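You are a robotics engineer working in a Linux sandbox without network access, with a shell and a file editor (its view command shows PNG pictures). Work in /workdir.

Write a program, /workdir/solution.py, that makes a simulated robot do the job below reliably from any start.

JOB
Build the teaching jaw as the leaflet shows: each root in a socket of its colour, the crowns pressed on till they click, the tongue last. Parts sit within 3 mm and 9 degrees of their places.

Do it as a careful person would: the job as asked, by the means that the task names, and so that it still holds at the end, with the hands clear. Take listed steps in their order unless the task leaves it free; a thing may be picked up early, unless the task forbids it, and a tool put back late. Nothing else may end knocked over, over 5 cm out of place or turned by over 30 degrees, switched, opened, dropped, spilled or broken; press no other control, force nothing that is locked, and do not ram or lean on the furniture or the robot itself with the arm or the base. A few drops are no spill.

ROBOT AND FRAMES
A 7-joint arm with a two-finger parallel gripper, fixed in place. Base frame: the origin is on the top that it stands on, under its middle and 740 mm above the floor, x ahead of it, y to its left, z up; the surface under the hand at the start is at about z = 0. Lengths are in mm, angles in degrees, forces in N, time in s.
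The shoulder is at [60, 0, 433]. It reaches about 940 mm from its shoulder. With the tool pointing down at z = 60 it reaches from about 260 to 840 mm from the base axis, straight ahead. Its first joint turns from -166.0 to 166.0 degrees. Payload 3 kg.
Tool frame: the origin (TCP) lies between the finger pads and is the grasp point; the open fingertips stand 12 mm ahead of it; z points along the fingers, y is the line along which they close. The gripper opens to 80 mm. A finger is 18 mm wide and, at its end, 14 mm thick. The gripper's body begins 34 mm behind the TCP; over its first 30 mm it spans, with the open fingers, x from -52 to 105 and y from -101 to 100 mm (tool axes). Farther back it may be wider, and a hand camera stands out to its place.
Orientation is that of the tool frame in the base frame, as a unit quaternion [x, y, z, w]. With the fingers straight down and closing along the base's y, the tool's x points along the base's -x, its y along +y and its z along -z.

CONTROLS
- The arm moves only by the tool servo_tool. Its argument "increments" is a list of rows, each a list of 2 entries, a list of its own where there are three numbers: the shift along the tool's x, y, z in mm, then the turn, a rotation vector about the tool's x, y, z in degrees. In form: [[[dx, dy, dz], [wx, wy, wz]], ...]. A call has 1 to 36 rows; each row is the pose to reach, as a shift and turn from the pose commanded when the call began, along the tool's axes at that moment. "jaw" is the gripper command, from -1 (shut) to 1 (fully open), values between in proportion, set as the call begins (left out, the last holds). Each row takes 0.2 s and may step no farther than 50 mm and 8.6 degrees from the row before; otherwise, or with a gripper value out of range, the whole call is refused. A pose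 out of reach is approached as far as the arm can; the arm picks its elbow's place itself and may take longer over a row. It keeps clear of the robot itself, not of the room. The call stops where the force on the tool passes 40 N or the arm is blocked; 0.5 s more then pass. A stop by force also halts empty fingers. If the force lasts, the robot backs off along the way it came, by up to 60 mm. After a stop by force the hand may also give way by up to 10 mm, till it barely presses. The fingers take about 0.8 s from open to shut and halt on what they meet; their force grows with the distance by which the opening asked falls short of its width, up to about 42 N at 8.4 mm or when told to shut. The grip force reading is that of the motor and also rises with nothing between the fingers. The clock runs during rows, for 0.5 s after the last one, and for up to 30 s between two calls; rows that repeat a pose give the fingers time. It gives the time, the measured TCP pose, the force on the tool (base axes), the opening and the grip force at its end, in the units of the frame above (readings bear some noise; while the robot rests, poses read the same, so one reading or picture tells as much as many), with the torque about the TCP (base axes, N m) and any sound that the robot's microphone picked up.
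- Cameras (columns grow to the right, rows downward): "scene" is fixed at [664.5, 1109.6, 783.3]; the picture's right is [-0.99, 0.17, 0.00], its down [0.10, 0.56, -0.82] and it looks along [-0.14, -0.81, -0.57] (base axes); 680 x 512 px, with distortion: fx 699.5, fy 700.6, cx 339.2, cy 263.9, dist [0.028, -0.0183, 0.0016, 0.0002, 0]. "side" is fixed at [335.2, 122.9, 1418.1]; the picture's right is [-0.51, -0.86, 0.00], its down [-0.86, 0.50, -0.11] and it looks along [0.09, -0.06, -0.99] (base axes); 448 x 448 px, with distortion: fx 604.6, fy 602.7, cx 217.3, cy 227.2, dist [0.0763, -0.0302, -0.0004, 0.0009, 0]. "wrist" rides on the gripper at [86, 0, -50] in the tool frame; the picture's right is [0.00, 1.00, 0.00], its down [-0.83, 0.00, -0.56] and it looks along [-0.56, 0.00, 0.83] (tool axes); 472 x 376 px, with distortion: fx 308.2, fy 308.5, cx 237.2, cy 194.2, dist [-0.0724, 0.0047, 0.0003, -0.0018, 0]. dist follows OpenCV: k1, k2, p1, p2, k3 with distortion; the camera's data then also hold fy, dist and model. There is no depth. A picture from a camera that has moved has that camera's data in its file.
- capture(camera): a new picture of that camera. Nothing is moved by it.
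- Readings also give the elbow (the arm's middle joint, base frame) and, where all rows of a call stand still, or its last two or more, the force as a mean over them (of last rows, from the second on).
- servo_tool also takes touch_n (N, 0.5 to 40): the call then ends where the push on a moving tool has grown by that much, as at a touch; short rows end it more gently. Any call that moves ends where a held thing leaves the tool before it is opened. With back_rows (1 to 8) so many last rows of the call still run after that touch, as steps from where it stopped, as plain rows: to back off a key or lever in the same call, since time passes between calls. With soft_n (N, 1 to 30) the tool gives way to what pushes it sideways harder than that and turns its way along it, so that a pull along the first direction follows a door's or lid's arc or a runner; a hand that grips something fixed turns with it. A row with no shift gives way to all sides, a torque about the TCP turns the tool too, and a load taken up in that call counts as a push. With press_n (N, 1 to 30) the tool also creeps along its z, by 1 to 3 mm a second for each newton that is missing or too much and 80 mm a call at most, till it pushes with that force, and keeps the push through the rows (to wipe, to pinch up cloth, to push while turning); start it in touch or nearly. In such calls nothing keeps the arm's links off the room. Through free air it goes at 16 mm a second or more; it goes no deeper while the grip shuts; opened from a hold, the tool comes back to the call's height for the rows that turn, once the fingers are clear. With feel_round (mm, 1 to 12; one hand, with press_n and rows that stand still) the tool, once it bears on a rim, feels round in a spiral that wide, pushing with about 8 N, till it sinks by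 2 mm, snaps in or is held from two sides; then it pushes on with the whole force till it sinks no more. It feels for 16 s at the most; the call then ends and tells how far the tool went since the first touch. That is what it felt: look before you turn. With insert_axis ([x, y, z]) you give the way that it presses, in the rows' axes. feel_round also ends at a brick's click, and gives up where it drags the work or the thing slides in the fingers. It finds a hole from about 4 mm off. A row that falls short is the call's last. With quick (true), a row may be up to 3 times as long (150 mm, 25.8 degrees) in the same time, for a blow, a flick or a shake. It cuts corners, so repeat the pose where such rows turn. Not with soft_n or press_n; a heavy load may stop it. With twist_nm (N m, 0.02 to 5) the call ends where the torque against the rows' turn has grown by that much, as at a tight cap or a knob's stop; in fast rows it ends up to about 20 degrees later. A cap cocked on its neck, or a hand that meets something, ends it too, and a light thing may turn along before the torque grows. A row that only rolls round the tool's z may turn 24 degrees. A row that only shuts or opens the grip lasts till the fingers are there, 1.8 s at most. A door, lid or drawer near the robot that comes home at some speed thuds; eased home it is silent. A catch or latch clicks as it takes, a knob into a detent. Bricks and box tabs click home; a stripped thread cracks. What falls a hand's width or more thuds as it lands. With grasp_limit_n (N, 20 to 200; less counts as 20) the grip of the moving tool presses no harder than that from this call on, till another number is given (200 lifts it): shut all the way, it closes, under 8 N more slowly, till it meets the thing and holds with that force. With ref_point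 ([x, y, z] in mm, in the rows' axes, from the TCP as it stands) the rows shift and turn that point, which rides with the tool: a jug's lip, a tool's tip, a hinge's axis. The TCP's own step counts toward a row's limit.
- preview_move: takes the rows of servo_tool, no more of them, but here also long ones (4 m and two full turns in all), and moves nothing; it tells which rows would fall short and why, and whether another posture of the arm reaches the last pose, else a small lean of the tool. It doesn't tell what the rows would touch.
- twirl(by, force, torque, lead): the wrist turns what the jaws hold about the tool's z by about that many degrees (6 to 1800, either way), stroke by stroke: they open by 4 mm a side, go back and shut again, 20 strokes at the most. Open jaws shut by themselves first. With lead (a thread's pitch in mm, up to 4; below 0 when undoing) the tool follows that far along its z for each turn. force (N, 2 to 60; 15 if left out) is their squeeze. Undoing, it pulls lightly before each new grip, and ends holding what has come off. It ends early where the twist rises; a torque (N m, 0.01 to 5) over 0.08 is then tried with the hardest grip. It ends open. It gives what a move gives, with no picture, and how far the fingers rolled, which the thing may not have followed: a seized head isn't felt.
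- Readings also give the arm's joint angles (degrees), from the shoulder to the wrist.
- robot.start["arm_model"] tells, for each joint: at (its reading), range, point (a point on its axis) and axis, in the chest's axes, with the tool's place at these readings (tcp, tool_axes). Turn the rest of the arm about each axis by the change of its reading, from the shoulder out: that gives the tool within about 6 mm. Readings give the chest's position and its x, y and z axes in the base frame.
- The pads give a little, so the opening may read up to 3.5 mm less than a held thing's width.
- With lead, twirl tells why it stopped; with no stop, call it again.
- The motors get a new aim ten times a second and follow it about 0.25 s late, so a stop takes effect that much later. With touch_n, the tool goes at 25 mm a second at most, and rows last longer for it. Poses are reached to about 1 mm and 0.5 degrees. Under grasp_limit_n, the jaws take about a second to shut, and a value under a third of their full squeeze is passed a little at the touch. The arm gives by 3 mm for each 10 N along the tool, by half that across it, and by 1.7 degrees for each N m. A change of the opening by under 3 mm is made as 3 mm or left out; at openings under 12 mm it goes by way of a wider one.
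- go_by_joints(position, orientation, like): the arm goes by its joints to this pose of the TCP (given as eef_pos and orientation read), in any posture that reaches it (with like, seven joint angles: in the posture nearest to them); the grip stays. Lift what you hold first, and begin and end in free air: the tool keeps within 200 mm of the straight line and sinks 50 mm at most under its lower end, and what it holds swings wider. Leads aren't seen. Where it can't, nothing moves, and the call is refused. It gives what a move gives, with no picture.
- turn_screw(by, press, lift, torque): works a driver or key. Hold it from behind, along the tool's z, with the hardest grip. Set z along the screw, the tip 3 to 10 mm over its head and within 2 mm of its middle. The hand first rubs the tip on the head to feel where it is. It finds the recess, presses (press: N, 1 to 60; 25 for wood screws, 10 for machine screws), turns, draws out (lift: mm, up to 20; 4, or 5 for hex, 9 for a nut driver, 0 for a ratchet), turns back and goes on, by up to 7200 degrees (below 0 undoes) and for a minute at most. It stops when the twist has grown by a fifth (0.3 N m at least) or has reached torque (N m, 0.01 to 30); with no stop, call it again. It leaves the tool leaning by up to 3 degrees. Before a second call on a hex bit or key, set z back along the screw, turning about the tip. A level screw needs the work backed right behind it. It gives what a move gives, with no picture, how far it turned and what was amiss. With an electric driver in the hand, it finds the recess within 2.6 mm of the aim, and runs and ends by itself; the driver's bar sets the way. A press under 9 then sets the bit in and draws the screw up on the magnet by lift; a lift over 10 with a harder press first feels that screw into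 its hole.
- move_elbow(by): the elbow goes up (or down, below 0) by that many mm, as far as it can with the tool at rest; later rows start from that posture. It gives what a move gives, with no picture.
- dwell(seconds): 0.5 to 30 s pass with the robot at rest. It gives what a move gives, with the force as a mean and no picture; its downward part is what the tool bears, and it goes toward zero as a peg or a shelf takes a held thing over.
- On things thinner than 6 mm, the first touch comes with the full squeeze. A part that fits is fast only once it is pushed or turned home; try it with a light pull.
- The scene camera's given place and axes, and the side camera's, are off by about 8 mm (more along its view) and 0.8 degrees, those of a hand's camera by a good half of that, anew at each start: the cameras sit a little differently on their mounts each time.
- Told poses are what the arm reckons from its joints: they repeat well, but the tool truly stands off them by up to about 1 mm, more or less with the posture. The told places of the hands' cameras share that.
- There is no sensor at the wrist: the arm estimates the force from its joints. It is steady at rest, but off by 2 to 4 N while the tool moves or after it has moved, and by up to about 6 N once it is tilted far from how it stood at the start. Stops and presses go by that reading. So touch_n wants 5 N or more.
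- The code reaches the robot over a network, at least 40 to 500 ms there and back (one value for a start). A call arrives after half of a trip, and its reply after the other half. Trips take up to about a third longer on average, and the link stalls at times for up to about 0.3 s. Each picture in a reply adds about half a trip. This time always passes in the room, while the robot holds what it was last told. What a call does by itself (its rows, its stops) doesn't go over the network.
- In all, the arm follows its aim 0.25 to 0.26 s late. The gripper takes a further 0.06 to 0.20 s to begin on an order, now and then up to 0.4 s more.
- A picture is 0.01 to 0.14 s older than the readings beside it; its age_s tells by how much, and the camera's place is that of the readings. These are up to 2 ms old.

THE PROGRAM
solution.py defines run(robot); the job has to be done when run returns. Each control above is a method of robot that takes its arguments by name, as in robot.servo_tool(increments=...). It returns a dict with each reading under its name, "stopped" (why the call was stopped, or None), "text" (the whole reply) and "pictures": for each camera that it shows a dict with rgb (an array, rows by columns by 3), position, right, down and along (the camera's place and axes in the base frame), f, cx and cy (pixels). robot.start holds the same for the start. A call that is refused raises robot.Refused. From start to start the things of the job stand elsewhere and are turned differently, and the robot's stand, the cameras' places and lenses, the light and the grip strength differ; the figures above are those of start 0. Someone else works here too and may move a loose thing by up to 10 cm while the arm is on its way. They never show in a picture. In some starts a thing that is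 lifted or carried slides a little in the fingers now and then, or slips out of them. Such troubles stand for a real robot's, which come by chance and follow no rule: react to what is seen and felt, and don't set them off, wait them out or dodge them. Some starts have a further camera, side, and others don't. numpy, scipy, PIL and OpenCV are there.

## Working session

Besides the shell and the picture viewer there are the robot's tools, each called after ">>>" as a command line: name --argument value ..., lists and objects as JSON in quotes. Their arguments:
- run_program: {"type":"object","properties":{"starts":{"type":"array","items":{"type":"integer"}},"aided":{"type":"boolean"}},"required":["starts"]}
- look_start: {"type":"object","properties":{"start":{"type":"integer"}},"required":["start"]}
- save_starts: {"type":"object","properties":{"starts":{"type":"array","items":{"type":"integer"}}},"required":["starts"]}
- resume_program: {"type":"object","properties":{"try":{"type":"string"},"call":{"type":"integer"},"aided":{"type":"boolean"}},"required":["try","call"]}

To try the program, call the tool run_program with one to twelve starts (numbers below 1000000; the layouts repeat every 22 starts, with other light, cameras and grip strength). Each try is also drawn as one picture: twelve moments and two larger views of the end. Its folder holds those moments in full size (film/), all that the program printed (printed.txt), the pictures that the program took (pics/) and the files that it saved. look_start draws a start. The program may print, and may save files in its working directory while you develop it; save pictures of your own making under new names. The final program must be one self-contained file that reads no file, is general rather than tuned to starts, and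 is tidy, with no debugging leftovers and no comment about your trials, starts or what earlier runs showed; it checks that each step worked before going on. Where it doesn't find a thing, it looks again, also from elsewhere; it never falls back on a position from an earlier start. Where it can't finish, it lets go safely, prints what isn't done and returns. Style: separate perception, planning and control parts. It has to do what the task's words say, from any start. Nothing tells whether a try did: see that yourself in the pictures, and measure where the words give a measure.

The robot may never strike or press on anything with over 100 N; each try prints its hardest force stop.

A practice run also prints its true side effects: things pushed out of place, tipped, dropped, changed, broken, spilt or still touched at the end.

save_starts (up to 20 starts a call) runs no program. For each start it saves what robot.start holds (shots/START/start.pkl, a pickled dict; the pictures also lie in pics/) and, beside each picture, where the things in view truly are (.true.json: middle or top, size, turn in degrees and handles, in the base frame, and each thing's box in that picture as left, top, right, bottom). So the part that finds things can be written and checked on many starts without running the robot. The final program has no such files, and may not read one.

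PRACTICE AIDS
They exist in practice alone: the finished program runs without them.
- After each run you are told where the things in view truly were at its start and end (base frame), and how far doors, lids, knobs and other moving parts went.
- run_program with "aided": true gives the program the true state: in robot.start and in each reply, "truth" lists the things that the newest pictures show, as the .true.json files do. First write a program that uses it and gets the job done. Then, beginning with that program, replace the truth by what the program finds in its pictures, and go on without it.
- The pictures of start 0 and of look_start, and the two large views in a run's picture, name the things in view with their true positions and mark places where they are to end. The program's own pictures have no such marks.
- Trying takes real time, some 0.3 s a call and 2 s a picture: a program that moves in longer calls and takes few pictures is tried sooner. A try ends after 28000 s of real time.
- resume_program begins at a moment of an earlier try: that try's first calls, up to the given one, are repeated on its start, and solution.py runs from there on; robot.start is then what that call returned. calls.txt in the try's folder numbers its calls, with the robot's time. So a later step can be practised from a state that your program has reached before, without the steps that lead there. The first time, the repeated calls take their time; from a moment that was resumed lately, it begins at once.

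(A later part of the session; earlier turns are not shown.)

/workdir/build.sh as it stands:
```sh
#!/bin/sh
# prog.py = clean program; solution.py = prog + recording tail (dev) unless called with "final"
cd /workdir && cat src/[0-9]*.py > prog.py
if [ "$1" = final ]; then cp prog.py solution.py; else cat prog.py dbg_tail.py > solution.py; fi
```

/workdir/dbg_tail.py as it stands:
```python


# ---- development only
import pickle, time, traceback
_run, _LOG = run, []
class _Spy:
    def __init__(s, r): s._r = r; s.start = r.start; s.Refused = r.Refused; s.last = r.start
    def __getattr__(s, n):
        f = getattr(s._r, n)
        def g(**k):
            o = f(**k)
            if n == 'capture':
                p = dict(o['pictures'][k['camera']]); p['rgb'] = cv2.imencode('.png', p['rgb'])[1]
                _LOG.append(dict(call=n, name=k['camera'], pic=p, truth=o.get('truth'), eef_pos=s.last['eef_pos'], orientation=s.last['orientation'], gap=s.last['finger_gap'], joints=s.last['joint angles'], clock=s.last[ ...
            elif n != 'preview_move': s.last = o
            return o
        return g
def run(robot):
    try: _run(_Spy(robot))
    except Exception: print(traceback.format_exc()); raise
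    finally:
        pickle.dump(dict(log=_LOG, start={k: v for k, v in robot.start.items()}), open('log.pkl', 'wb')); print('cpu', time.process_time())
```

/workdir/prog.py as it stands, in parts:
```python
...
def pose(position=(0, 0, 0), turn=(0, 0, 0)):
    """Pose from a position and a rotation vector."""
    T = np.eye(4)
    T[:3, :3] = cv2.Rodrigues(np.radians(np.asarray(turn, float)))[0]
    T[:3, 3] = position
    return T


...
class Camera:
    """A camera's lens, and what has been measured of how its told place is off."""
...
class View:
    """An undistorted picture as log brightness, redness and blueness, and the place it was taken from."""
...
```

```bash
cd /workdir && cat src/20_view.py src/21_fit.py src/22_find.py
```

```text
# ======================================================================================
# Perception: pictures
# ======================================================================================

CAMERA_PITCH = 34.18
CAMERA_MOUNT = pose((86, 0, -50), (0, -CAMERA_PITCH, 0)) @ pose(turn=(0, 0, 90))
FINGER_ROW = 265


class Camera:
    """A camera's lens, and what has been measured of how its told place is off."""

    def __init__(self, picture):
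        self.K = np.array([[picture["f"], 0, picture["cx"]], [0, picture.get("fy", picture["f"]), picture["cy"]],
                           [0, 0, 1.0]])
        self.size = picture["rgb"].shape[1::-1]
        distortion = np.array(picture.get("dist", np.zeros(5)), float)
        self.maps = cv2.initUndistortRectifyMap(self.K, distortion, None, self.K, self.size, cv2.CV_32FC1)
        self.correction = np.eye(4)
        self.offsets = []


class View:
    """An undistorted picture as log brightness, redness and blueness, and the place it was taken from."""

    def __init__(self, camera, picture, tool=None, gap=None):
        self.camera, self.gap = camera, gap
        self.told = pose(picture["position"])
        axes = np.transpose([picture["right"], picture["down"], picture["along"]])
        self.told[:3, :3] = Rotation.from_matrix(axes).as_matrix()
        if tool is not None:
            camera.offsets.append(tool[:3, 3] - self.tool[:3, 3])
            self.told = shifted(self.told, np.mean(camera.offsets[-30:], 0))
        rgb = cv2.remap(picture["rgb"].astype(np.float32), *camera.maps, cv2.INTER_CUBIC,
                        borderMode=cv2.BORDER_REPLICATE)
        red, green, blue = cv2.split(np.log(cv2.GaussianBlur(rgb.clip(0), (0, 0), 0.5) + 12))
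        self.tones = np.dstack([(red + green + blue) / 3, red - green, blue - green])
        self.balance = np.zeros(3, np.float32)
        self.settle()

    def settle(self):
        """Takes up the camera's correction, and masks the fingers."""
        self.pose = self.told @ self.camera.correction
        self.usable = np.pad(np.ones(np.subtract(self.tones.shape[:2], 4), np.uint8), 2)
        if self.gap is not None:
            finger = np.vstack([block([-10, 10], [-1, 16], [13, -10]), block([-12, 12], [0, 30], [-25])])
            for side in (-1, 1):
                self.paint(self.usable, place(self.tool, (finger + (0, self.gap / 2, 0)) * (1, side, 1)), 0)

    @property
    def tool(self):
        return self.told @ inverse(CAMERA_MOUNT)

    @property
    def eye(self):
        return self.pose[:3, 3]

    def project(self, points):
        rays = place(inverse(self.pose), points) @ self.camera.K.T
        return rays[..., :2] / np.maximum(rays[..., 2:], 1e-3)

    def paint(self, image, corners, value):
        """Fills the silhouette of a convex body."""
        hull = cv2.convexHull(np.clip(self.project(corners) * 16, -1e6, 1e6).astype(np.int32))
        cv2.fillConvexPoly(image, hull, value, shift=4)

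    def sees(self, points):
        return sample(self.usable, self.project(points)) > 0

    def faces(self, thing):
        corners = thing.shape.corners
        return self.sees(place(thing.pose, corners[::len(corners) // 24 + 1])).mean() > 0.3


def sample(image, pixels):
    """The image's values at these pixels, and zero outside it."""
    count = pixels.size // 2
    width = min(max(count, 1), 4096)
    rows = np.zeros((-(-max(count, 1) // width) * width, 2), np.float32)
    rows[:count] = pixels.reshape(-1, 2).clip(-9, 9999)
    values = cv2.remap(image, rows.reshape(-1, width, 2), None, cv2.INTER_LINEAR)
    return values.reshape(len(rows), -1)[:count].reshape(pixels.shape[:-1] + image.shape[2:])


def blocked(eyes, points, T, bounds):
    """Which lines of sight pass through one of the convex pieces with these bounds at pose T."""
    eyes, points = place(inverse(T), eyes), place(inverse(T), points)
    slope = ((points - eyes) @ FACETS.T)[..., None, :] + 1e-9
    crossing = (bounds - (eyes @ FACETS.T)[..., None, :]) / slope
    enter = np.where(slope < 0, crossing, 0).max(-1)
    leave = np.where(slope > 0, crossing, 0.997).min(-1)
    return (enter < np.minimum(leave, 0.997)).any(-1)


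def hidden(eye, points, things):
    """Which points lie behind or inside one of the things."""
    result = np.zeros(len(points), bool)
    sight = unit(points - eye)
    for thing in things:
        near = np.linalg.norm(np.cross(sight, thing.middle - eye), axis=1) < thing.shape.radius
        if near.any():
            result[near] |= blocked(eye, points[near], thing.pose, thing.shape.bounds)
    return result


def likeness(tones, colour):
    return np.full(tones.shape[:-1], 0.5)

# ======================================================================================
# Perception: fitting a shape's outline to the edges in several views
# ======================================================================================

UPRIGHT = (30, 30, 0.01, 0.01, 0.01, 60)
FREE = (30, 30, 30, 60, 60, 60)


def outline(view, thing, others, step):
    """Visible points of the thing's outline, their outward normals in the picture and their pieces' numbers."""
    shape = thing.shape
    bodies = np.split(place(thing.pose, shape.corners), np.cumsum([len(piece) for piece in shape.pieces])[:-1])
    points, normals, numbers, hulls = [], [], [], []
    for number, corners in enumerate(bodies):
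        pixels = view.project(corners).clip(-3000, 3000)
        hull = cv2.convexHull(pixels.astype(np.float32), returnPoints=False)[:, 0]
        after = np.append(hull[1:], hull[0])
        sides = pixels[after] - pixels[hull]
        lengths = np.hypot(*sides.T) + 1e-9
        outward = sides[:, ::-1] * (1, -1) / lengths[:, None]
        ends = np.cumsum(lengths)
        along = np.arange(step / 2, ends[-1], step)
        side = np.searchsorted(ends, along)
        share = ((ends[side] - along) / lengths[side])[:, None]
        points.append(share * corners[hull[side]] + (1 - share) * corners[after[side]])
        normals.append(outward[side])
        numbers.append(np.full(len(side), number))
        hulls.append((outward, (outward * pixels[hull]).sum(1)))
    points, normals, numbers = np.vstack(points), np.vstack(normals), np.concatenate(numbers)
    shown = view.sees(points)
    points, normals, numbers = points[shown], normals[shown], numbers[shown]
    beside = view.project(points) + 0.7 * normals
    colours = np.array(shape.colours)
    covered = np.zeros(len(points), bool)
    for number, (outward, offsets) in enumerate(hulls):
        inside = ((beside @ outward.T - offsets).max(1) < 0.3) & (numbers != number) & ~covered
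        unlike = inside & (colours[numbers] != colours[number])
        if unlike.any():
            inside[unlike] = blocked(view.eye, points[unlike], thing.pose, shape.bounds[number:number + 1])
        covered |= inside
    covered[~covered] = hidden(view.eye, points[~covered], others)
    return points[~covered], normals[~covered], numbers[~covered]


def edges(view, pixels, normals, colours, spread):
    """For each outline point: how far out the likeliest edge lies (pixels), and how clear it is (0 to 1)."""
    reach = int(2 * max(2, 2.5 * spread)) + 5
    offsets = np.arange(-reach, reach + 1) / 2
    profiles = sample(view.tones, pixels[:, None] + offsets[:, None] * normals[:, None])
    slopes = ndimage.gaussian_filter1d(profiles, 1.3, axis=1, order=1, mode="nearest")
    slope = np.linalg.norm(slopes * (2, 3.5, 3.5), axis=2)
    clear = slope / (slope + 0.1)
    rating = clear ** 2 * np.exp(-(offsets / spread) ** 2 / 4.5)
    rating[:, 1:-1] *= (slope[:, 1:-1] >= slope[:, :-2]) & (slope[:, 1:-1] > slope[:, 2:])
    rating = rating[:, 3:-3]
    for colour in set(colours):
        rows = colours == colour
        like = likeness(profiles[rows] - view.balance, colour)
        rating[rows] *= (0.25 + like[:, :-6]) * (1.25 - like[:, 6:])
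    rows, best = np.arange(len(pixels)), rating.argmax(1) + 3
    before, at, after = (slope[rows, best + k] for k in (-1, 0, 1))
    fine = np.clip((before - after) / (2 * (before - 2 * at + after) - 1e-9), -0.5, 0.5)
    return offsets[best] + fine / 2, clear[rows, best] * (rating.max(1) > 0)


@dataclass
class Fit:
    thing: Thing
    support: float = 0.0
    paint: float = 0.0
    count: int = 0

    @property
    def score(self):
        return self.support * self.paint


def fit(thing, views, spreads, slack=UPRIGHT, others=(), axes=np.eye(3), calibrate=False):
    """Moves the thing till its outline lies on the edges in the views.

    The spreads say, round by round, how many mm off it may still be. The slack says how freely it shifts along and
    turns about the axes. Every view may be off by a little, as the arm's readings are; with calibrate, the place of
    the camera on its mount is found as well.
    """
    thing = Thing(thing.shape, thing.pose)
    views = [view for view in views if view.faces(thing)]
    if not views:
        return Fit(thing)
    mount = np.array([6, 6, 6, 1, 1, 1]) * (1 if calibrate else 1e-4)
    give = np.concatenate([slack, mount, np.full(3 * len(views), 0.35)])
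    state = np.zeros(len(give))
    for spread in spreads:
        rows, misses, weights, tolerances, paints = [], [], [], [], []
        for k, view in enumerate(views):
            columns = slice(12 + 3 * k, 15 + 3 * k)
            eye, turned, f = view.eye, view.pose[:3, :3], view.camera.K[0, 0]
            scale = f / np.linalg.norm(thing.middle - eye)
            seen = Thing(thing.shape, shifted(thing.pose, state[columns]))
            points, normals, numbers = outline(view, seen, others, max(2.0, thing.shape.radius * scale / 25))
            if len(points) < 6:
                continue
            pixels, colours = view.project(points), np.array(thing.shape.colours)[numbers]
            miss, clear = edges(view, pixels, normals, colours, max(0.8, spread * scale))
            local = (points - eye) @ turned
            pull = np.c_[normals, -(normals * local[:, :2]).sum(1) / local[:, 2]] * f / local[:, 2:]
            row = np.zeros((len(points), len(give)))
            row[:, columns] = pull @ turned.T
            row[:, :3] = row[:, columns] @ axes
            row[:, 3:6] = np.radians(np.cross(points - thing.middle, row[:, columns])) @ axes
            row[:, 6:12] = -np.c_[pull, np.radians(np.cross(local, pull))]
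            rows.append(row), misses.append(miss), weights.append(clear)
            tolerances.append(np.full(len(miss), max(0.8, spread * scale)))
            inner = sample(view.tones, pixels - normals * max(1.6, 1.2 * scale)) - view.balance
            paints += [(colour, likeness(inner[colours == colour], colour)) for colour in set(colours)]
        if not rows:
            return Fit(thing)
        J, miss, clear, tolerance = np.vstack(rows), *map(np.concatenate, (misses, weights, tolerances))
        step = np.zeros(len(give))
        for _ in range(4):
            weighted = J.T * (clear ** 2 / (1 + ((miss - J @ step) / (0.6 * tolerance)) ** 2) / tolerance)
            step = np.linalg.solve(weighted @ J + np.diag(give ** -2), weighted @ miss - state / give ** 2)
        state += step
        about = pose(thing.middle)
        thing.pose = about @ pose(axes @ step[:3], axes @ step[3:6]) @ inverse(about) @ thing.pose
        if calibrate:
            views[0].camera.correction = views[0].camera.correction @ pose(step[6:9], step[9:12])
            for view in views:
                view.settle()
    support = np.mean(clear * np.exp(-((miss - J @ step) / (0.8 * tolerance)) ** 2))
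    by_colour = [np.concatenate([like for its, like in paints if its == colour]) for colour in dict(paints)]
    paint = np.mean([(like.sum() + 1) / (len(like) + 2) for like in by_colour])
    fit.debug = state, miss - J @ step
    return Fit(thing, support, paint, len(miss))


# ======================================================================================
# Perception: finding things
# ======================================================================================

def best_overlay(evidence, ground, wanted, unwanted, yaws):
    """Slides and turns a template of wanted and unwanted points over a map; gives the best score and pose."""
    cell = ground[1, 0, 0] - ground[0, 0, 0]
    reach = int(np.linalg.norm(np.vstack([wanted, unwanted])[:, :2], axis=1).max() / cell) + 1
    best = (-np.inf, None)
    for yaw in yaws:
        kernel = np.zeros((2 * reach + 1,) * 2, np.float32)
        for points, sign in ((wanted, 1), (unwanted, -1)):
            cells = np.round(place(flat(0, 0, 0, yaw), points)[:, :2] / cell).astype(int) + reach
            np.add.at(kernel, tuple(cells.T), sign / len(points))
        scores = cv2.filter2D(evidence.astype(np.float32), -1, kernel, borderType=cv2.BORDER_CONSTANT)
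        at = np.unravel_index(scores.argmax(), scores.shape)
        if scores[at] > best[0]:
            best = (scores[at], flat(*ground[at][:2], 0, yaw))
    return best


def level(height, cell):
    """A level grid over all that the arm reaches."""
    return lattice(np.arange(-300, 1150, cell), np.arange(-900, 1000, cell), [height])[:, :, 0].astype(float)


def spot_jaw(views):
    """Roughly where the jaw stands, from its pink arch, or None."""
    ground = level(30, 6)
    pink = seen = 0
    for view in views:
        tones = sample(view.tones, view.project(ground))
        shown = view.sees(ground)
        pink = pink + shown * ((tones[..., 1] > 0.35) & (tones[..., 2] > -0.15) & (tones[..., 2] < tones[..., 1] / 2))
        seen = seen + shown
    arch = [flat(x, y, 0, yaw) for x, y, yaw in ARCH]
    wanted = [place(spot, block([-7, 7], [-15, 15], [0])) for spot in arch] + [block([-12, 12], [-9, 11, 31, 51], [0])]
    unwanted = [place(spot, block([-7, 7], [-45], [0])) for spot in arch] + [block([-46, 46], [15, 35, 55, 75], [0]),
                                                                           block([-90, -30, 30, 90], [105], [0])]
    score, found = best_overlay(pink / np.maximum(seen, 1), ground, np.vstack(wanted), np.vstack(unwanted),
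                                range(0, 360, 4))
    spot_jaw.score = score
    return Thing(JAW, found) if score > 0.3 else None
```

```bash
cd /workdir && cat src/30_kin.py src/31_plan.py src/40_arm.py src/50_job.py
```

```text
# ======================================================================================
# Planning: kinematics
# ======================================================================================

class Kinematics:
    """Forward and inverse kinematics from the robot's own description, for batches of postures."""

    def __init__(self, start):
        model = start["arm_model"]
        chest = np.eye(4)
        chest[:3, :3] = np.transpose(start["chest axes"])
        chest[:3, 3] = start["chest position"]
        self.home = np.array(model["at"], float)
        self.low, self.high = np.transpose(model["range"])
        self.points = place(chest, model["point"])
        self.axes = unit(np.array(model["axis"]) @ chest[:3, :3].T)
        self.tool = np.eye(4)
        self.tool[:3, :3] = Rotation.from_matrix(chest[:3, :3] @ np.transpose(model["tool_axes"])).as_matrix()
        self.tool[:3, 3] = place(chest, model["tcp"])
        self.shoulder = self.points[1]
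        self.cross = np.array([np.cross(np.eye(3), axis) for axis in self.axes])

    def forward(self, q):
        """Tool poses, joint points and joint axes for postures q (n x 7)."""
        angle = np.radians(np.atleast_2d(q) - self.home)
        R, t = np.tile(np.eye(3), (len(angle), 1, 1)), np.zeros((len(angle), 3))
        points, axes = [], []
        for a, point, axis, K in zip(angle.T[:, :, None, None], self.points, self.axes, self.cross):
            points.append(R @ point + t)
            axes.append(R @ axis)
            R = R @ (np.eye(3) + np.sin(a) * K + (1 - np.cos(a)) * (K @ K))
            t = points[-1] - R @ point
        T = np.tile(np.eye(4), (len(angle), 1, 1))
        T[:, :3, :3], T[:, :3, 3] = R @ self.tool[:3, :3], R @ self.tool[:3, 3] + t
        return T, np.stack(points, 1), np.stack(axes, 1)

    def solve(self, targets, seeds, rounds=45):
        """Postures near the seeds that reach the targets, and which of them do."""
        low, high = self.low + 2, self.high - 2
        q = np.clip(seeds, low, high)
        for k in range(rounds + 1):
            T, points, axes = self.forward(q)
            turn = Rotation.from_matrix(targets[:, :3, :3] @ T[:, :3, :3].transpose(0, 2, 1)).as_rotvec()
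            error = np.c_[targets[:, :3, 3] - T[:, :3, 3], 200 * turn]
            size = np.linalg.norm(error, axis=1)
            if k == rounds or size.max() < 0.05:
                break
            J = np.concatenate([np.cross(axes, T[:, None, :3, 3] - points), 200 * axes], 2)
            freedom = np.clip(np.minimum(q - low, high - q) / 12, 0.02, 1)[:, :, None]
            damping = (20 + 6 * size)[:, None, None] * np.eye(6)
            step = (freedom * J) @ np.linalg.solve(J.transpose(0, 2, 1) @ (freedom * J) + damping, error[..., None])
            step = np.degrees(step[..., 0])
            q = np.clip(q + step / np.maximum(1, np.abs(step).max(1, keepdims=True) / 15), low, high)
        return q, size < 0.6

    def postures(self, targets):
        """Several postures for each target (n x m x 7), elbow up or swung aside, and which are valid."""
        targets = np.asarray(targets)
        offset = targets[:, :3, 3] - self.shoulder
        azimuth = np.degrees(np.arctan2(offset[:, 1], offset[:, 0]))
        heading = np.degrees(np.arctan2(targets[:, 0, 1], targets[:, 1, 1]))
        stretch = np.clip((np.hypot(offset[:, 0], offset[:, 1]) - 300) / 500, 0, 1)
        middle = (self.low[6] + self.high[6]) / 2
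        seeds = []
        for swing, twist in ((0, 0), (35, 0), (-35, 0), (0, 70), (0, -70)):
            roll = middle + wrap(azimuth + heading + twist - middle)
            seeds.append(np.c_[azimuth - swing * 0.7, 15 + 45 * stretch, swing + 0 * roll, 155 - 85 * stretch,
                               twist + 0 * roll, 15 + 35 * stretch, roll])
        seeds = np.stack(seeds, 1)
        q, valid = self.solve(np.repeat(targets, seeds.shape[1], 0), seeds.reshape(-1, 7))
        return q.reshape(seeds.shape), valid.reshape(seeds.shape[:2])

    def strain(self, q):
        """How awkward postures are: near a joint's end, or with the elbow or forearm twisted."""
        room = np.minimum(q - self.low, self.high - q)
        return (np.clip(1 - room / 15, 0, 1) ** 2).sum(-1) + (np.abs(q[..., 2]) + 0.7 * np.abs(q[..., 4])) / 100



# ======================================================================================
# Planning: room, routes and viewpoints
# ======================================================================================

TRANSIT_ROOM = 18


def downward(position, heading, lean=0.0):
    """Tool pose with the fingers down; the camera looks along the heading, and a lean tips the fingers that way."""
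    return flat(*position, heading) @ pose(turn=(0, 180 - lean, 0))


def aimed(target, heading, pitch, distance):
    """Tool pose whose camera looks at the target from that distance, by pitch off the vertical."""
    return downward(target, heading, pitch - CAMERA_PITCH) @ pose(
        -CAMERA_MOUNT[:3, 3] - distance * CAMERA_MOUNT[:3, 2])


def carried(tools, balls):
    """The balls of the hand in the base frame, for each tool pose."""
    centres = balls[:, :3] @ tools[:, :3, :3].transpose(0, 2, 1) + tools[:, None, :3, 3]
    return np.dstack([centres, np.tile(balls[:, 3], (len(tools), 1))])


def room(balls, things, far=30):
    """Each ball's clearance from the table and the things; beyond far it isn't told."""
    centres, radii = balls[..., :3], balls[..., 3]
    gaps = np.minimum(centres[..., 2], radii + far)
    for thing in things:
        local = place(inverse(thing.pose), centres)
        near = (np.abs(local - thing.shape.middle) - thing.shape.half).max(-1) < gaps
        if near.any():
            along = local[near] @ FACETS.T
            gaps[near] = np.min([gaps[near]] + [(along - bounds).max(1) for bounds in thing.shape.bounds], 0)
    return gaps - radii


class Planner:
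    def __init__(self, kinematics):
        self.kinematics = kinematics

    def links(self, q):
        """The forearm and wrist as balls, for each posture."""
        _, points, axes = self.kinematics.forward(q)
        elbow, wrist = points[:, 3], points[:, 5]
        centres = [elbow + share * (wrist - elbow) for share in (0, 0.3, 0.55, 0.8)]
        centres += [wrist + side * axes[:, 5] for side in (-60, 0, 60)]
        return np.dstack([np.stack(centres, 1), np.tile([80, 70, 70, 75, 62, 62, 62], (len(elbow), 1))])

    def reach(self, tools, things, near):
        """For each tool pose, its best posture and that posture's cost, infinite where there is none."""
        q, valid = self.kinematics.postures(tools)
        valid[valid] = room(self.links(q[valid]), things).min(1, initial=99) > 8
        cost = np.where(valid, self.kinematics.strain(q) + np.abs(q - near).max(2) / 250, np.inf)
        return q[np.arange(len(q)), cost.argmin(1)], cost.min(1)

    def routes(self, start, goal, hand, things):
        """Yields lists of postures through which the arm can swing from start to goal, the simplest first."""
        def clearance(q):
            tools = self.kinematics.forward(q)[0]
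            return room(np.hstack([carried(tools, hand), self.links(q)]), things).min(1), tools[:, :3, 3]

        @functools.cache
        def free(a, b):
            turn = np.abs(stops[b] - stops[a]).max()
            share = np.linspace(0, 1, int(turn / 2) + 6)[:, None]
            gaps, path = clearance(stops[a] + share * (stops[b] - stops[a]))
            stray = np.linalg.norm(path - path[0] - share * (path[-1] - path[0]), axis=1).max()
            sink = min(path[0, 2], path[-1, 2]) - path[:, 2].min()
            gone, left = (np.linalg.norm(path - end, axis=1) for end in path[[0, -1]])
            needed = np.minimum(gaps[0] - 1 + 0.15 * gone, gaps[-1] - 1 + 0.15 * left).clip(max=TRANSIT_ROOM)
            return (gaps >= needed).all() and stray < 180 and sink < 40

        stops = [start, goal]
        if free(0, 1):
            yield [goal]
        stops += list(self.waypoints(start, goal))
        vias = 2 + np.flatnonzero(clearance(np.array(stops[2:]))[0] > TRANSIT_ROOM)
        for count in (1, 2):
            chains = [(0, *chain, 1) for chain in itertools.permutations(vias, count)]
            chains.sort(key=lambda chain: np.abs(np.diff([stops[k] for k in chain], axis=0)).sum())
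            for chain in chains:
                if all(free(*leg) for leg in zip(chain, chain[1:])):
                    yield [stops[k] for k in chain[1:]]

    def waypoints(self, start, goal):
        """Postures above the start, the goal and the way between them, and tall postures facing either."""
        seeds = np.repeat(start + np.array([[0], [0.5], [1]]) * (goal - start), 3, 0)
        tools = self.kinematics.forward(seeds)[0]
        outward = tools[:, :2, 3] - self.kinematics.shoulder[:2]
        rise = np.tile([50, 120, 220], 3)
        radius = np.linalg.norm(outward, axis=1)
        tools[:, :2, 3] += unit(outward) * np.clip(radius.clip(380, 700) - radius, -rise / 2, rise / 2)[:, None]
        tools[:, 2, 3] += rise
        q, valid = self.kinematics.solve(tools, seeds)
        facing = np.degrees(np.arctan2(outward[:, 1], outward[:, 0]))
        tall = [(facing[k], -8, 0, 138, 0, 50, seeds[k, 6]) for k in (0, 3, 6)]
        return np.vstack([q[valid], tall])

    def viewpoints(self, tools, spots, count, views, things, occluders, camera, start):
        """Yields (tool, posture) for the candidates that add the most new sight of the spots, best first."""
        def sight(cameras):
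            rays = (spots - cameras[:, None, :3, 3])
            local = rays @ cameras[:, :3, :3]
            pixels = (local @ camera.K.T)[..., :2] / local[..., 2:].clip(1)
            framed = ((pixels > 25) & (pixels < (camera.size[0] - 25, FINGER_ROW))).all(2) & (local[..., 2] > 1)
            for k in np.flatnonzero(framed.any(1)):
                framed[k, framed[k]] = ~hidden(cameras[k, :3, 3], spots[framed[k]], occluders)
            return unit(rays), framed * np.minimum(1, sharp / np.linalg.norm(rays, axis=2)) ** 1.5

        tools = tools[room(carried(tools, hand_balls(80)), things).min(1) > TRANSIT_ROOM]
        if not len(tools):
            return
        q, cost = self.reach(tools, things, start)
        tools, q = tools[np.isfinite(cost)], q[np.isfinite(cost)]
        if not len(tools):
            return
        sharp = 1.2 * (tools @ CAMERA_MOUNT)[:, 2, 3].min()
        directions, worth = sight(np.array([*(tools @ CAMERA_MOUNT), *(view.pose for view in views)]))
        chosen = list(range(len(tools), len(worth)))
        for _ in range(count):
            alike = np.exp((np.einsum("csk,psk->cps", directions[:len(tools)], directions[chosen]) - 1) / 0.25)
            gain = (worth[:len(tools)] / (0.5 + ((0.15 + alike) * worth[chosen]).sum(1)) ** 2).sum(1)
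            gain /= 1 + 0.5 * self.kinematics.strain(q) + np.abs(q - start).max(1) / 400
            gain[[k for k in chosen if k < len(tools)]] = 0
            if gain.max() <= 0:
                return
            chosen.append(gain.argmax())
            start = q[chosen[-1]]
            yield tools[chosen[-1]], start


# ======================================================================================
# Control
# ======================================================================================

class Setback(Exception):
    """A step didn't go as planned."""


class Arm:
    def __init__(self, robot):
        self.robot = robot
        self.cameras = {name: Camera(picture) for name, picture in robot.start["pictures"].items()}
        self.read(robot.start)

    def read(self, reply, target=None):
        """Takes in the readings. Rows count from the commanded pose, which lies between target and reading."""
        self.pose = pose(reply["eef_pos"])
        self.pose[:3, :3] = Rotation.from_quat(reply["orientation"]).as_matrix()
        self.joints, self.gap = np.array(reply["joint angles"]), reply["finger_gap"]
        self.reply = reply
        self.commanded = self.pose
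        if target is not None and not reply["stopped"] and np.all(np.less(difference(self.pose, target), (2, 1))):
            self.commanded = between(self.pose, target, 0.6)

    def swing(self, target, posture):
        self.read(self.robot.go_by_joints(position=target[:3, 3].tolist(), like=np.asarray(posture).tolist(),
                                          orientation=Rotation.from_matrix(target[:3, :3]).as_quat().tolist()), target)

    def rows(self, target, speed, hold=1):
        distance, angle = difference(self.commanded, target)
        count = int(min(35 - hold, max(distance / (0.2 * speed), angle / 6)) + 1)
        steps = [inverse(self.commanded) @ between(self.commanded, target, min(1, k / count))
                 for k in range(1, count + hold + 1)]
        return [[step[:3, 3].tolist(), turn_of(step).tolist()] for step in steps]

    def move(self, target, speed=120, hold=1, **options):
        """Goes along a straight line and tells whether it got there."""
        self.read(self.robot.servo_tool(increments=self.rows(target, speed, hold), **options), target)
        return difference(self.pose, target)[0] < 3

    def look(self, name="wrist"):
        picture = self.robot.capture(camera=name)["pictures"][name]
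        return View(self.cameras[name], picture, *((self.pose, self.gap) if name == "wrist" else ()))


# ======================================================================================
# The job
# ======================================================================================

UNSEEN = Shape("unseen things", [(None, block([170, 1300], [-1000, 1100], [0, 270])),
                                 (None, block([-300, 1300], [240, 1100], [0, 270])),
                                 (None, block([-300, 1300], [-1000, -150], [0, 270]))])


class Job:
    def __init__(self, robot):
        self.arm = Arm(robot)
        self.planner = Planner(Kinematics(robot.start))
        self.things = [Thing(STAND, np.eye(4)), Thing(UNSEEN, np.eye(4))]
        self.views = []

    def travel(self, tool, posture):
        arm = self.arm
        for _ in range(3):
            start = arm.joints
            for route in itertools.islice(self.planner.routes(start, posture, hand_balls(arm.gap), self.things), 6):
                try:
                    for stop in route[:-1]:
                        arm.swing(self.planner.kinematics.forward(stop)[0][0], stop)
                    arm.swing(tool, posture)
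                    return True
                except arm.robot.Refused as e:
                    if arm.joints is not start:
                        break
            else:
                return False
        return False

    def survey(self, centre):
        spots = place(centre, block(np.arange(-500, 501, 50), np.arange(-320, 331, 50), [20]))
        spots = spots[(np.linalg.norm(spots[:, :2], axis=1) < 1000) & ~hidden(np.array([0, 0, 9e3]), spots, self.things[:1])]
        places = place(centre, block(np.arange(-520, 521, 130), np.arange(-390, 391, 130), [305]))
        tools = np.array([downward(at, heading) for at in places for heading in range(0, 360, 45)])
        stops = list(self.planner.viewpoints(tools, spots, 18, self.views, self.things, self.things[:1],
                                             self.arm.cameras["wrist"], self.arm.joints))
        while stops:
            tool, posture = stops.pop(np.argmin([np.abs(q - self.arm.joints).max() for _, q in stops]))
            if self.travel(tool, posture):
                self.views.append(self.arm.look())


def run(robot):
    job = Job(robot)
    picture = robot.start["pictures"]["scene"]
    jaw = spot_jaw([View(job.arm.cameras["scene"], picture)])
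    job.arm.move(shifted(job.arm.pose, (0, 0, max(0, 310 - job.arm.pose[2, 3]))))
    job.survey(jaw.pose)
```

```bash
cd /workdir && cat tl.py t_fit.py t_jaw.py fake.py; ls runs runs/010_start0; ls v | head -100
```

```text
import json,pickle,numpy as np
def truth(s):
    T={}
    for c in ['scene','wrist','side']:
        try: L=json.load(open(f'shots/{s}/pics/000_{c}.true.json'))['things']
        except FileNotFoundError: continue
        for t in L:
            T.setdefault((t['name'],tuple(t['centre'])),t)
    return list(T.values())
def start(s): return pickle.load(open(f'shots/{s}/start.pkl','rb'))
import cv2
from scipy.spatial.transform import Rotation as Rot
class Cam:
    def __init__(s,p):
        s.p=np.array(p['position'],float); R=np.array([p['right'],p['down'],p['along']],float)
        u,_,vt=np.linalg.svd(R); s.R=u@vt
        s.K=np.array([[p['f'],0,p['cx']],[0,p.get('fy',p['f']),p['cy']],[0,0,1.]]); s.d=np.array(p.get('dist',[0]*5),float)
        s.rgb=p.get('rgb')
    def proj(s,P):
        P=np.asarray(P,float); q=(P-s.p)@s.R.T
        x=q[...,0]/q[...,2]; y=q[...,1]/q[...,2]; r=x*x+y*y; k1,k2,p1,p2,k3=s.d
        g=1+r*(k1+r*(k2+r*k3))
        return np.stack([s.K[0,0]*(x*g+2*p1*x*y+p2*(r+2*x*x))+s.K[0,2], s.K[1,1]*(y*g+p1*(r+2*y*y)+2*p2*x*y)+s.K[1,2]],-1)
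    def ray(s,uv):
        uv=np.asarray(uv,float); n=cv2.undistortPointsIter(uv.reshape(-1,1,2),s.K,s.d,None,None,(3,20,1e-9)).reshape(uv.shape)
        d=np.concatenate([n,np.ones(n.shape[:-1]+(1,))],-1)@s.R
        return d/np.linalg.norm(d,axis=-1,keepdims=True)
    def hit(s,uv,z=0):
        d=s.ray(uv); return s.p+d*((z-s.p[2])/d[...,2:3])
def tri(cams,uvs):
    A=np.zeros((3,3));b=np.zeros(3)
    for c,uv in zip(cams,uvs):
        d=c.ray(uv);M=np.eye(3)-np.outer(d,d);A+=M;b+=M@c.p
    return np.linalg.solve(A,b)
from prog import *
import pickle,time
np.set_printoptions(suppress=True,precision=2,linewidth=150)
for f,P,he in (('009_start16',flat(290.4,289.5,0,-90),[2.71,-2.39,-1.7,.06,.21,.37]),('006_start0',flat(425.8,57.7,0,-134.5),[4.04,4.56,-5.1,.34,-.16,.58])):
  S=[s for s in pickle.load(open(f'runs/{f}/shots.pkl','rb')) if s['name'] in('jaw','peg')]
  for mode in ('told','tcp','tcp+quat'):
    cam=Camera(S[0]['pic']); cam.correction=pose(he[:3],he[3:]); V=[View(cam,s['pic'],80) for s in S]
    for v,s in zip(V,S):
        if mode=='tcp': v.told[:3,3]=s['pos']+(v.told@inverse(CAMERA_MOUNT))[:3,:3]@CAMERA_MOUNT[:3,3]
        if mode=='tcp+quat':
            T=pose(s['pos']); T[:3,:3]=s['R']; v.told=T@CAMERA_MOUNT
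    t=time.time(); r=fit(Thing(RIMS,P),V,[.6,.6,.5,.5],calibrate=True); st,m=fit.debug
    print(f,mode,r.thing.pose[:2,3],round(yaw_of(r.thing.pose),2),round(r.support,3),r.count,'nudge',st[12:].reshape(-1,3).std(0),'res',np.median(abs(m)).round(3),cam.correction[:3,3],turn_of(cam.correction),round(time.time()-t,2))
from prog import *
import tl,time
for s in range(22):
    st=tl.start(s); j=[t for t in tl.truth(s) if t['name']=='teaching jaw'][0]; out=[]
    for k in ('scene','side'):
        p=st['pictures'][k]; t=time.time(); r=spot_jaw([View(Camera(p),p)])
        out.append((k,round(float(spot_jaw.score),2),None if r is None else ((r.pose[:2,3]-j['centre'][:2]).round().tolist(),round(wrap(yaw_of(r.pose)-j['yaw'])))))
    print(s,out,round(time.time()-t,2))
from prog import *
import tl
class Fake:
    class Refused(Exception): pass
    def __init__(s,n):
        s.start=tl.start(n); s.K=Kinematics(s.start); s.o=dict(s.start); s.n=0
    def go_by_joints(s,position,orientation,like):
        s.n+=1; s.o=dict(s.o,eef_pos=position,orientation=orientation); s.o['joint angles']=like; return s.o
    def servo_tool(s,increments,**k):
        T=pose(s.o['eef_pos']); T[:3,:3]=Rotation.from_quat(s.o['orientation']).as_matrix(); T=T@pose(*increments[-1])
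        q,ok=s.K.solve(T[None],np.array([s.o['joint angles']],float))
        s.o=dict(s.o,eef_pos=T[:3,3],orientation=Rotation.from_matrix(T[:3,:3]).as_quat()); s.o['joint angles']=q[0]; return s.o
    def capture(s,camera): return dict(pictures=s.start['pictures'])
if __name__=='__main__':
    import time
    t=time.time(); f=Fake(0); run(f); print(f.n,time.time()-t)
runs:
003_start0
004_start0
005_start0
006_start0
007_start0
008_start0
009_start16
010_start0
010_start1
010_start10
010_start2
010_start3
010_start4
010_start5
010_start6
010_start7
010_start8
010_start9
011_start11
011_start12
011_start13
011_start14
011_start15
011_start16
011_start17
011_start18
011_start19
011_start20
011_start21

runs/010_start0:
calls.txt
film
film.png
log.pkl
pics
printed.txt
solution.py
a.png
b.png
c.png
d.png
s0.png
sc0.png
sc1.png
sc2.png
sc3.png
sh_canine.png
sh_gold.png
sh_implant.png
sh_incisor.png
sh_molar.png
sh_mstump.png
sh_premolar.png
sh_pstump.png
sh_steel.png
sh_tongue.png
sh_white.png
sh_wisdom.png
w0.png
```

View /workdir/start0/pics/000_scene.png

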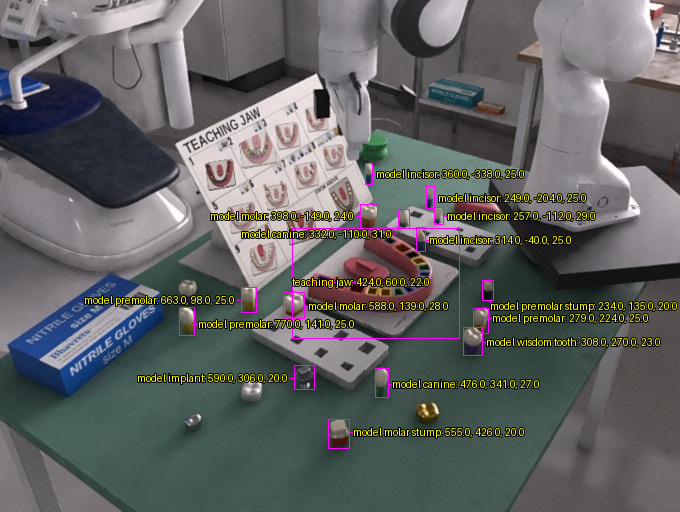

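```bash
cd /workdir && ./build.sh && cat > sv.py <<'EOF'
"""offline helpers for survey logs"""
import pickle, glob, sys, time
from prog import *
import prog, tl
np.set_printoptions(suppress=True, precision=2, linewidth=160)
def load(path):
    L = pickle.load(open(path, 'rb'))
    for e in L['log']:
        e['pic']['rgb'] = cv2.imdecode(e['pic']['rgb'], cv2.IMREAD_COLOR)
    return L
def survey_log(s): return load(f'/workdir/runs/{"010" if s <= 10 else "011"}_start{s}/log.pkl')
def tool_of(e):
    T = pose(e['eef_pos']); T[:3, :3] = Rotation.from_quat(e['orientation']).as_matrix(); return T
def views_of(L):
    cam = Camera(L['start']['pictures']['wrist'])
    V = []
    for e in L['log']:
        if e['name'] != 'wrist': continue
        v = View(cam, e['pic'], tool_of(e), e['gap'])
        v.rgb = cv2.remap(e['pic']['rgb'], *cam.maps, cv2.INTER_CUBIC, borderMode=cv2.BORDER_REPLICATE)
        V.append(v)
    return V
def truths(L):
    T = {}
    for src in [L['start'].get('truth')] + [e['truth'] for e in L['log']]:
        if not src: continue
        for t in (src['things'] if isinstance(src, dict) else src):
            T.setdefault((t['name'], tuple(np.round(np.array(t['centre']) / 5))), t)
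    return list(T.values())
def mosaic(imgs, cols):
    h = max(i.shape[0] for i in imgs); w = max(i.shape[1] for i in imgs)
    rows = -(-len(imgs) // cols); M = np.zeros((rows * h, cols * w, 3), np.uint8)
    for k, i in enumerate(imgs):
        M[k // cols * h:k // cols * h + i.shape[0], k % cols * w:k % cols * w + i.shape[1]] = i
    return M
def save(name, rgb): cv2.imwrite('/workdir/v/' + name + '.png', np.ascontiguousarray(rgb[..., ::-1]))
EOF
OMP_NUM_THREADS=1 python3 -c "
from sv import *
L=survey_log(0); V=views_of(L); print(len(V)); print(L['log'][0]['truth'])
save('a',mosaic([v.rgb for v in V[:16]],4))
print([e['clock'] for e in L['log']])
"
```

```text
18
[{'name': 'teaching jaw', 'centre': [424.0, 60.0, 22.0], 'size': [240.0, 232.0, 43.0], 'yaw': -134.0, 'tilt': 0, 'foot_top_z': [0.0, 43.0]}, {'name': 'model incisor', 'centre': [314.0, -40.0, 25.0], 'size': [17.0, 17.0, 50.0], 'yaw': 94.0, 'tilt': 0, 'foot_top_z': [0.0, 50.0]}, {'name': 'model incisor', 'centre': [360.0, -338.0, 25.0], 'size': [17.0, 17.0, 50.0], 'yaw': 36.0, 'tilt': 0, 'foot_top_z': [0.0, 50.0]}, {'name': 'model canine', 'centre': [476.0, 341.0, 27.0], 'size': [20.0, 21.0, 53.0], 'yaw': -19.0, 'tilt': 0, 'foot_top_z': [0.0, 53.0]}, {'name': 'model premolar', 'centre': [663.0, 98.0, 25.0], 'size': [21.0, 24.0, 49.0], 'yaw': -106.0, 'tilt': 0, 'foot_top_z': [0.0, 49.0]}, {'name': 'model premolar', 'centre': [279.0, 224.0, 25.0], 'size': [21.0, 24.0, 49.0], 'yaw': 128.0, 'tilt': 0, 'foot_top_z': [0.0, 49.0]}, {'name': 'model molar stump', 'centre': [555.0, 426.0, 20.0], 'size': [28.0, 26.0, 39.0], 'yaw': 6.0, 'tilt': 0, 'foot_top_z': [0.0, 39.0]}, {'name': 'model molar', 'centre': [398.0, -149.0, 24.0], 'size': [32.0, 30.0, 47.0], 'yaw': 131.0, 'tilt': 0, 'foot_top_z': [0.0, 47.0]}, {'name':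 'model wisdom tooth', 'centre': [308.0, 270.0, 23.0], 'size': [28.0, 26.0, 45.0], 'yaw': -69.0, 'tilt': 0, 'foot_top_z': [0.0, 45.0]}, {'name': 'model incisor', 'centre': [249.0, -204.0, 25.0], 'size': [17.0, 17.0, 50.0], 'yaw': -38.0, 'tilt': 0, 'foot_top_z': [0.0, 50.0]}, {'name': 'model incisor', 'centre': [257.0, -112.0, 29.0], 'size': [17.0, 17.0, 50.0], 'yaw': 135.0, 'tilt': 0, 'foot_top_z': [4.0, 54.0]}, {'name': 'model canine', 'centre': [332.0, -110.0, 31.0], 'size': [20.0, 21.0, 53.0], 'yaw': -135.0, 'tilt': 0, 'foot_top_z': [4.0, 57.0]}, {'name': 'model premolar', 'centre': [770.0, 141.0, 25.0], 'size': [21.0, 24.0, 49.0], 'yaw': -143.0, 'tilt': 0, 'foot_top_z': [0.0, 49.0]}, {'name': 'model premolar stump', 'centre': [234.0, 135.0, 20.0], 'size': [18.0, 21.0, 39.0], 'yaw': -180.0, 'tilt': 0, 'foot_top_z': [0.0, 39.0]}, {'name': 'model molar', 'centre': [588.0, 139.0, 28.0], 'size': [32.0, 30.0, 47.0], 'yaw': 43.0, 'tilt': 0, 'foot_top_z': [4.0, 51.0]}, {'name': 'model implant', 'centre': [590.0, 306.0, 20.0], 'size': [28.0, 26.0, 39.0], 'yaw': 26.0, 'tilt': 0, 'foot_top_z': [0.0, 39.0]}]
[3.5, 6.2, 8.8, 11.2, 15.9, 18.1, 20.8, 23.6, 26.8, 30.3, 34.0, 36.5, 43.5, 46.9, 48.7, 52.2, 55.7, 60.3]
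```

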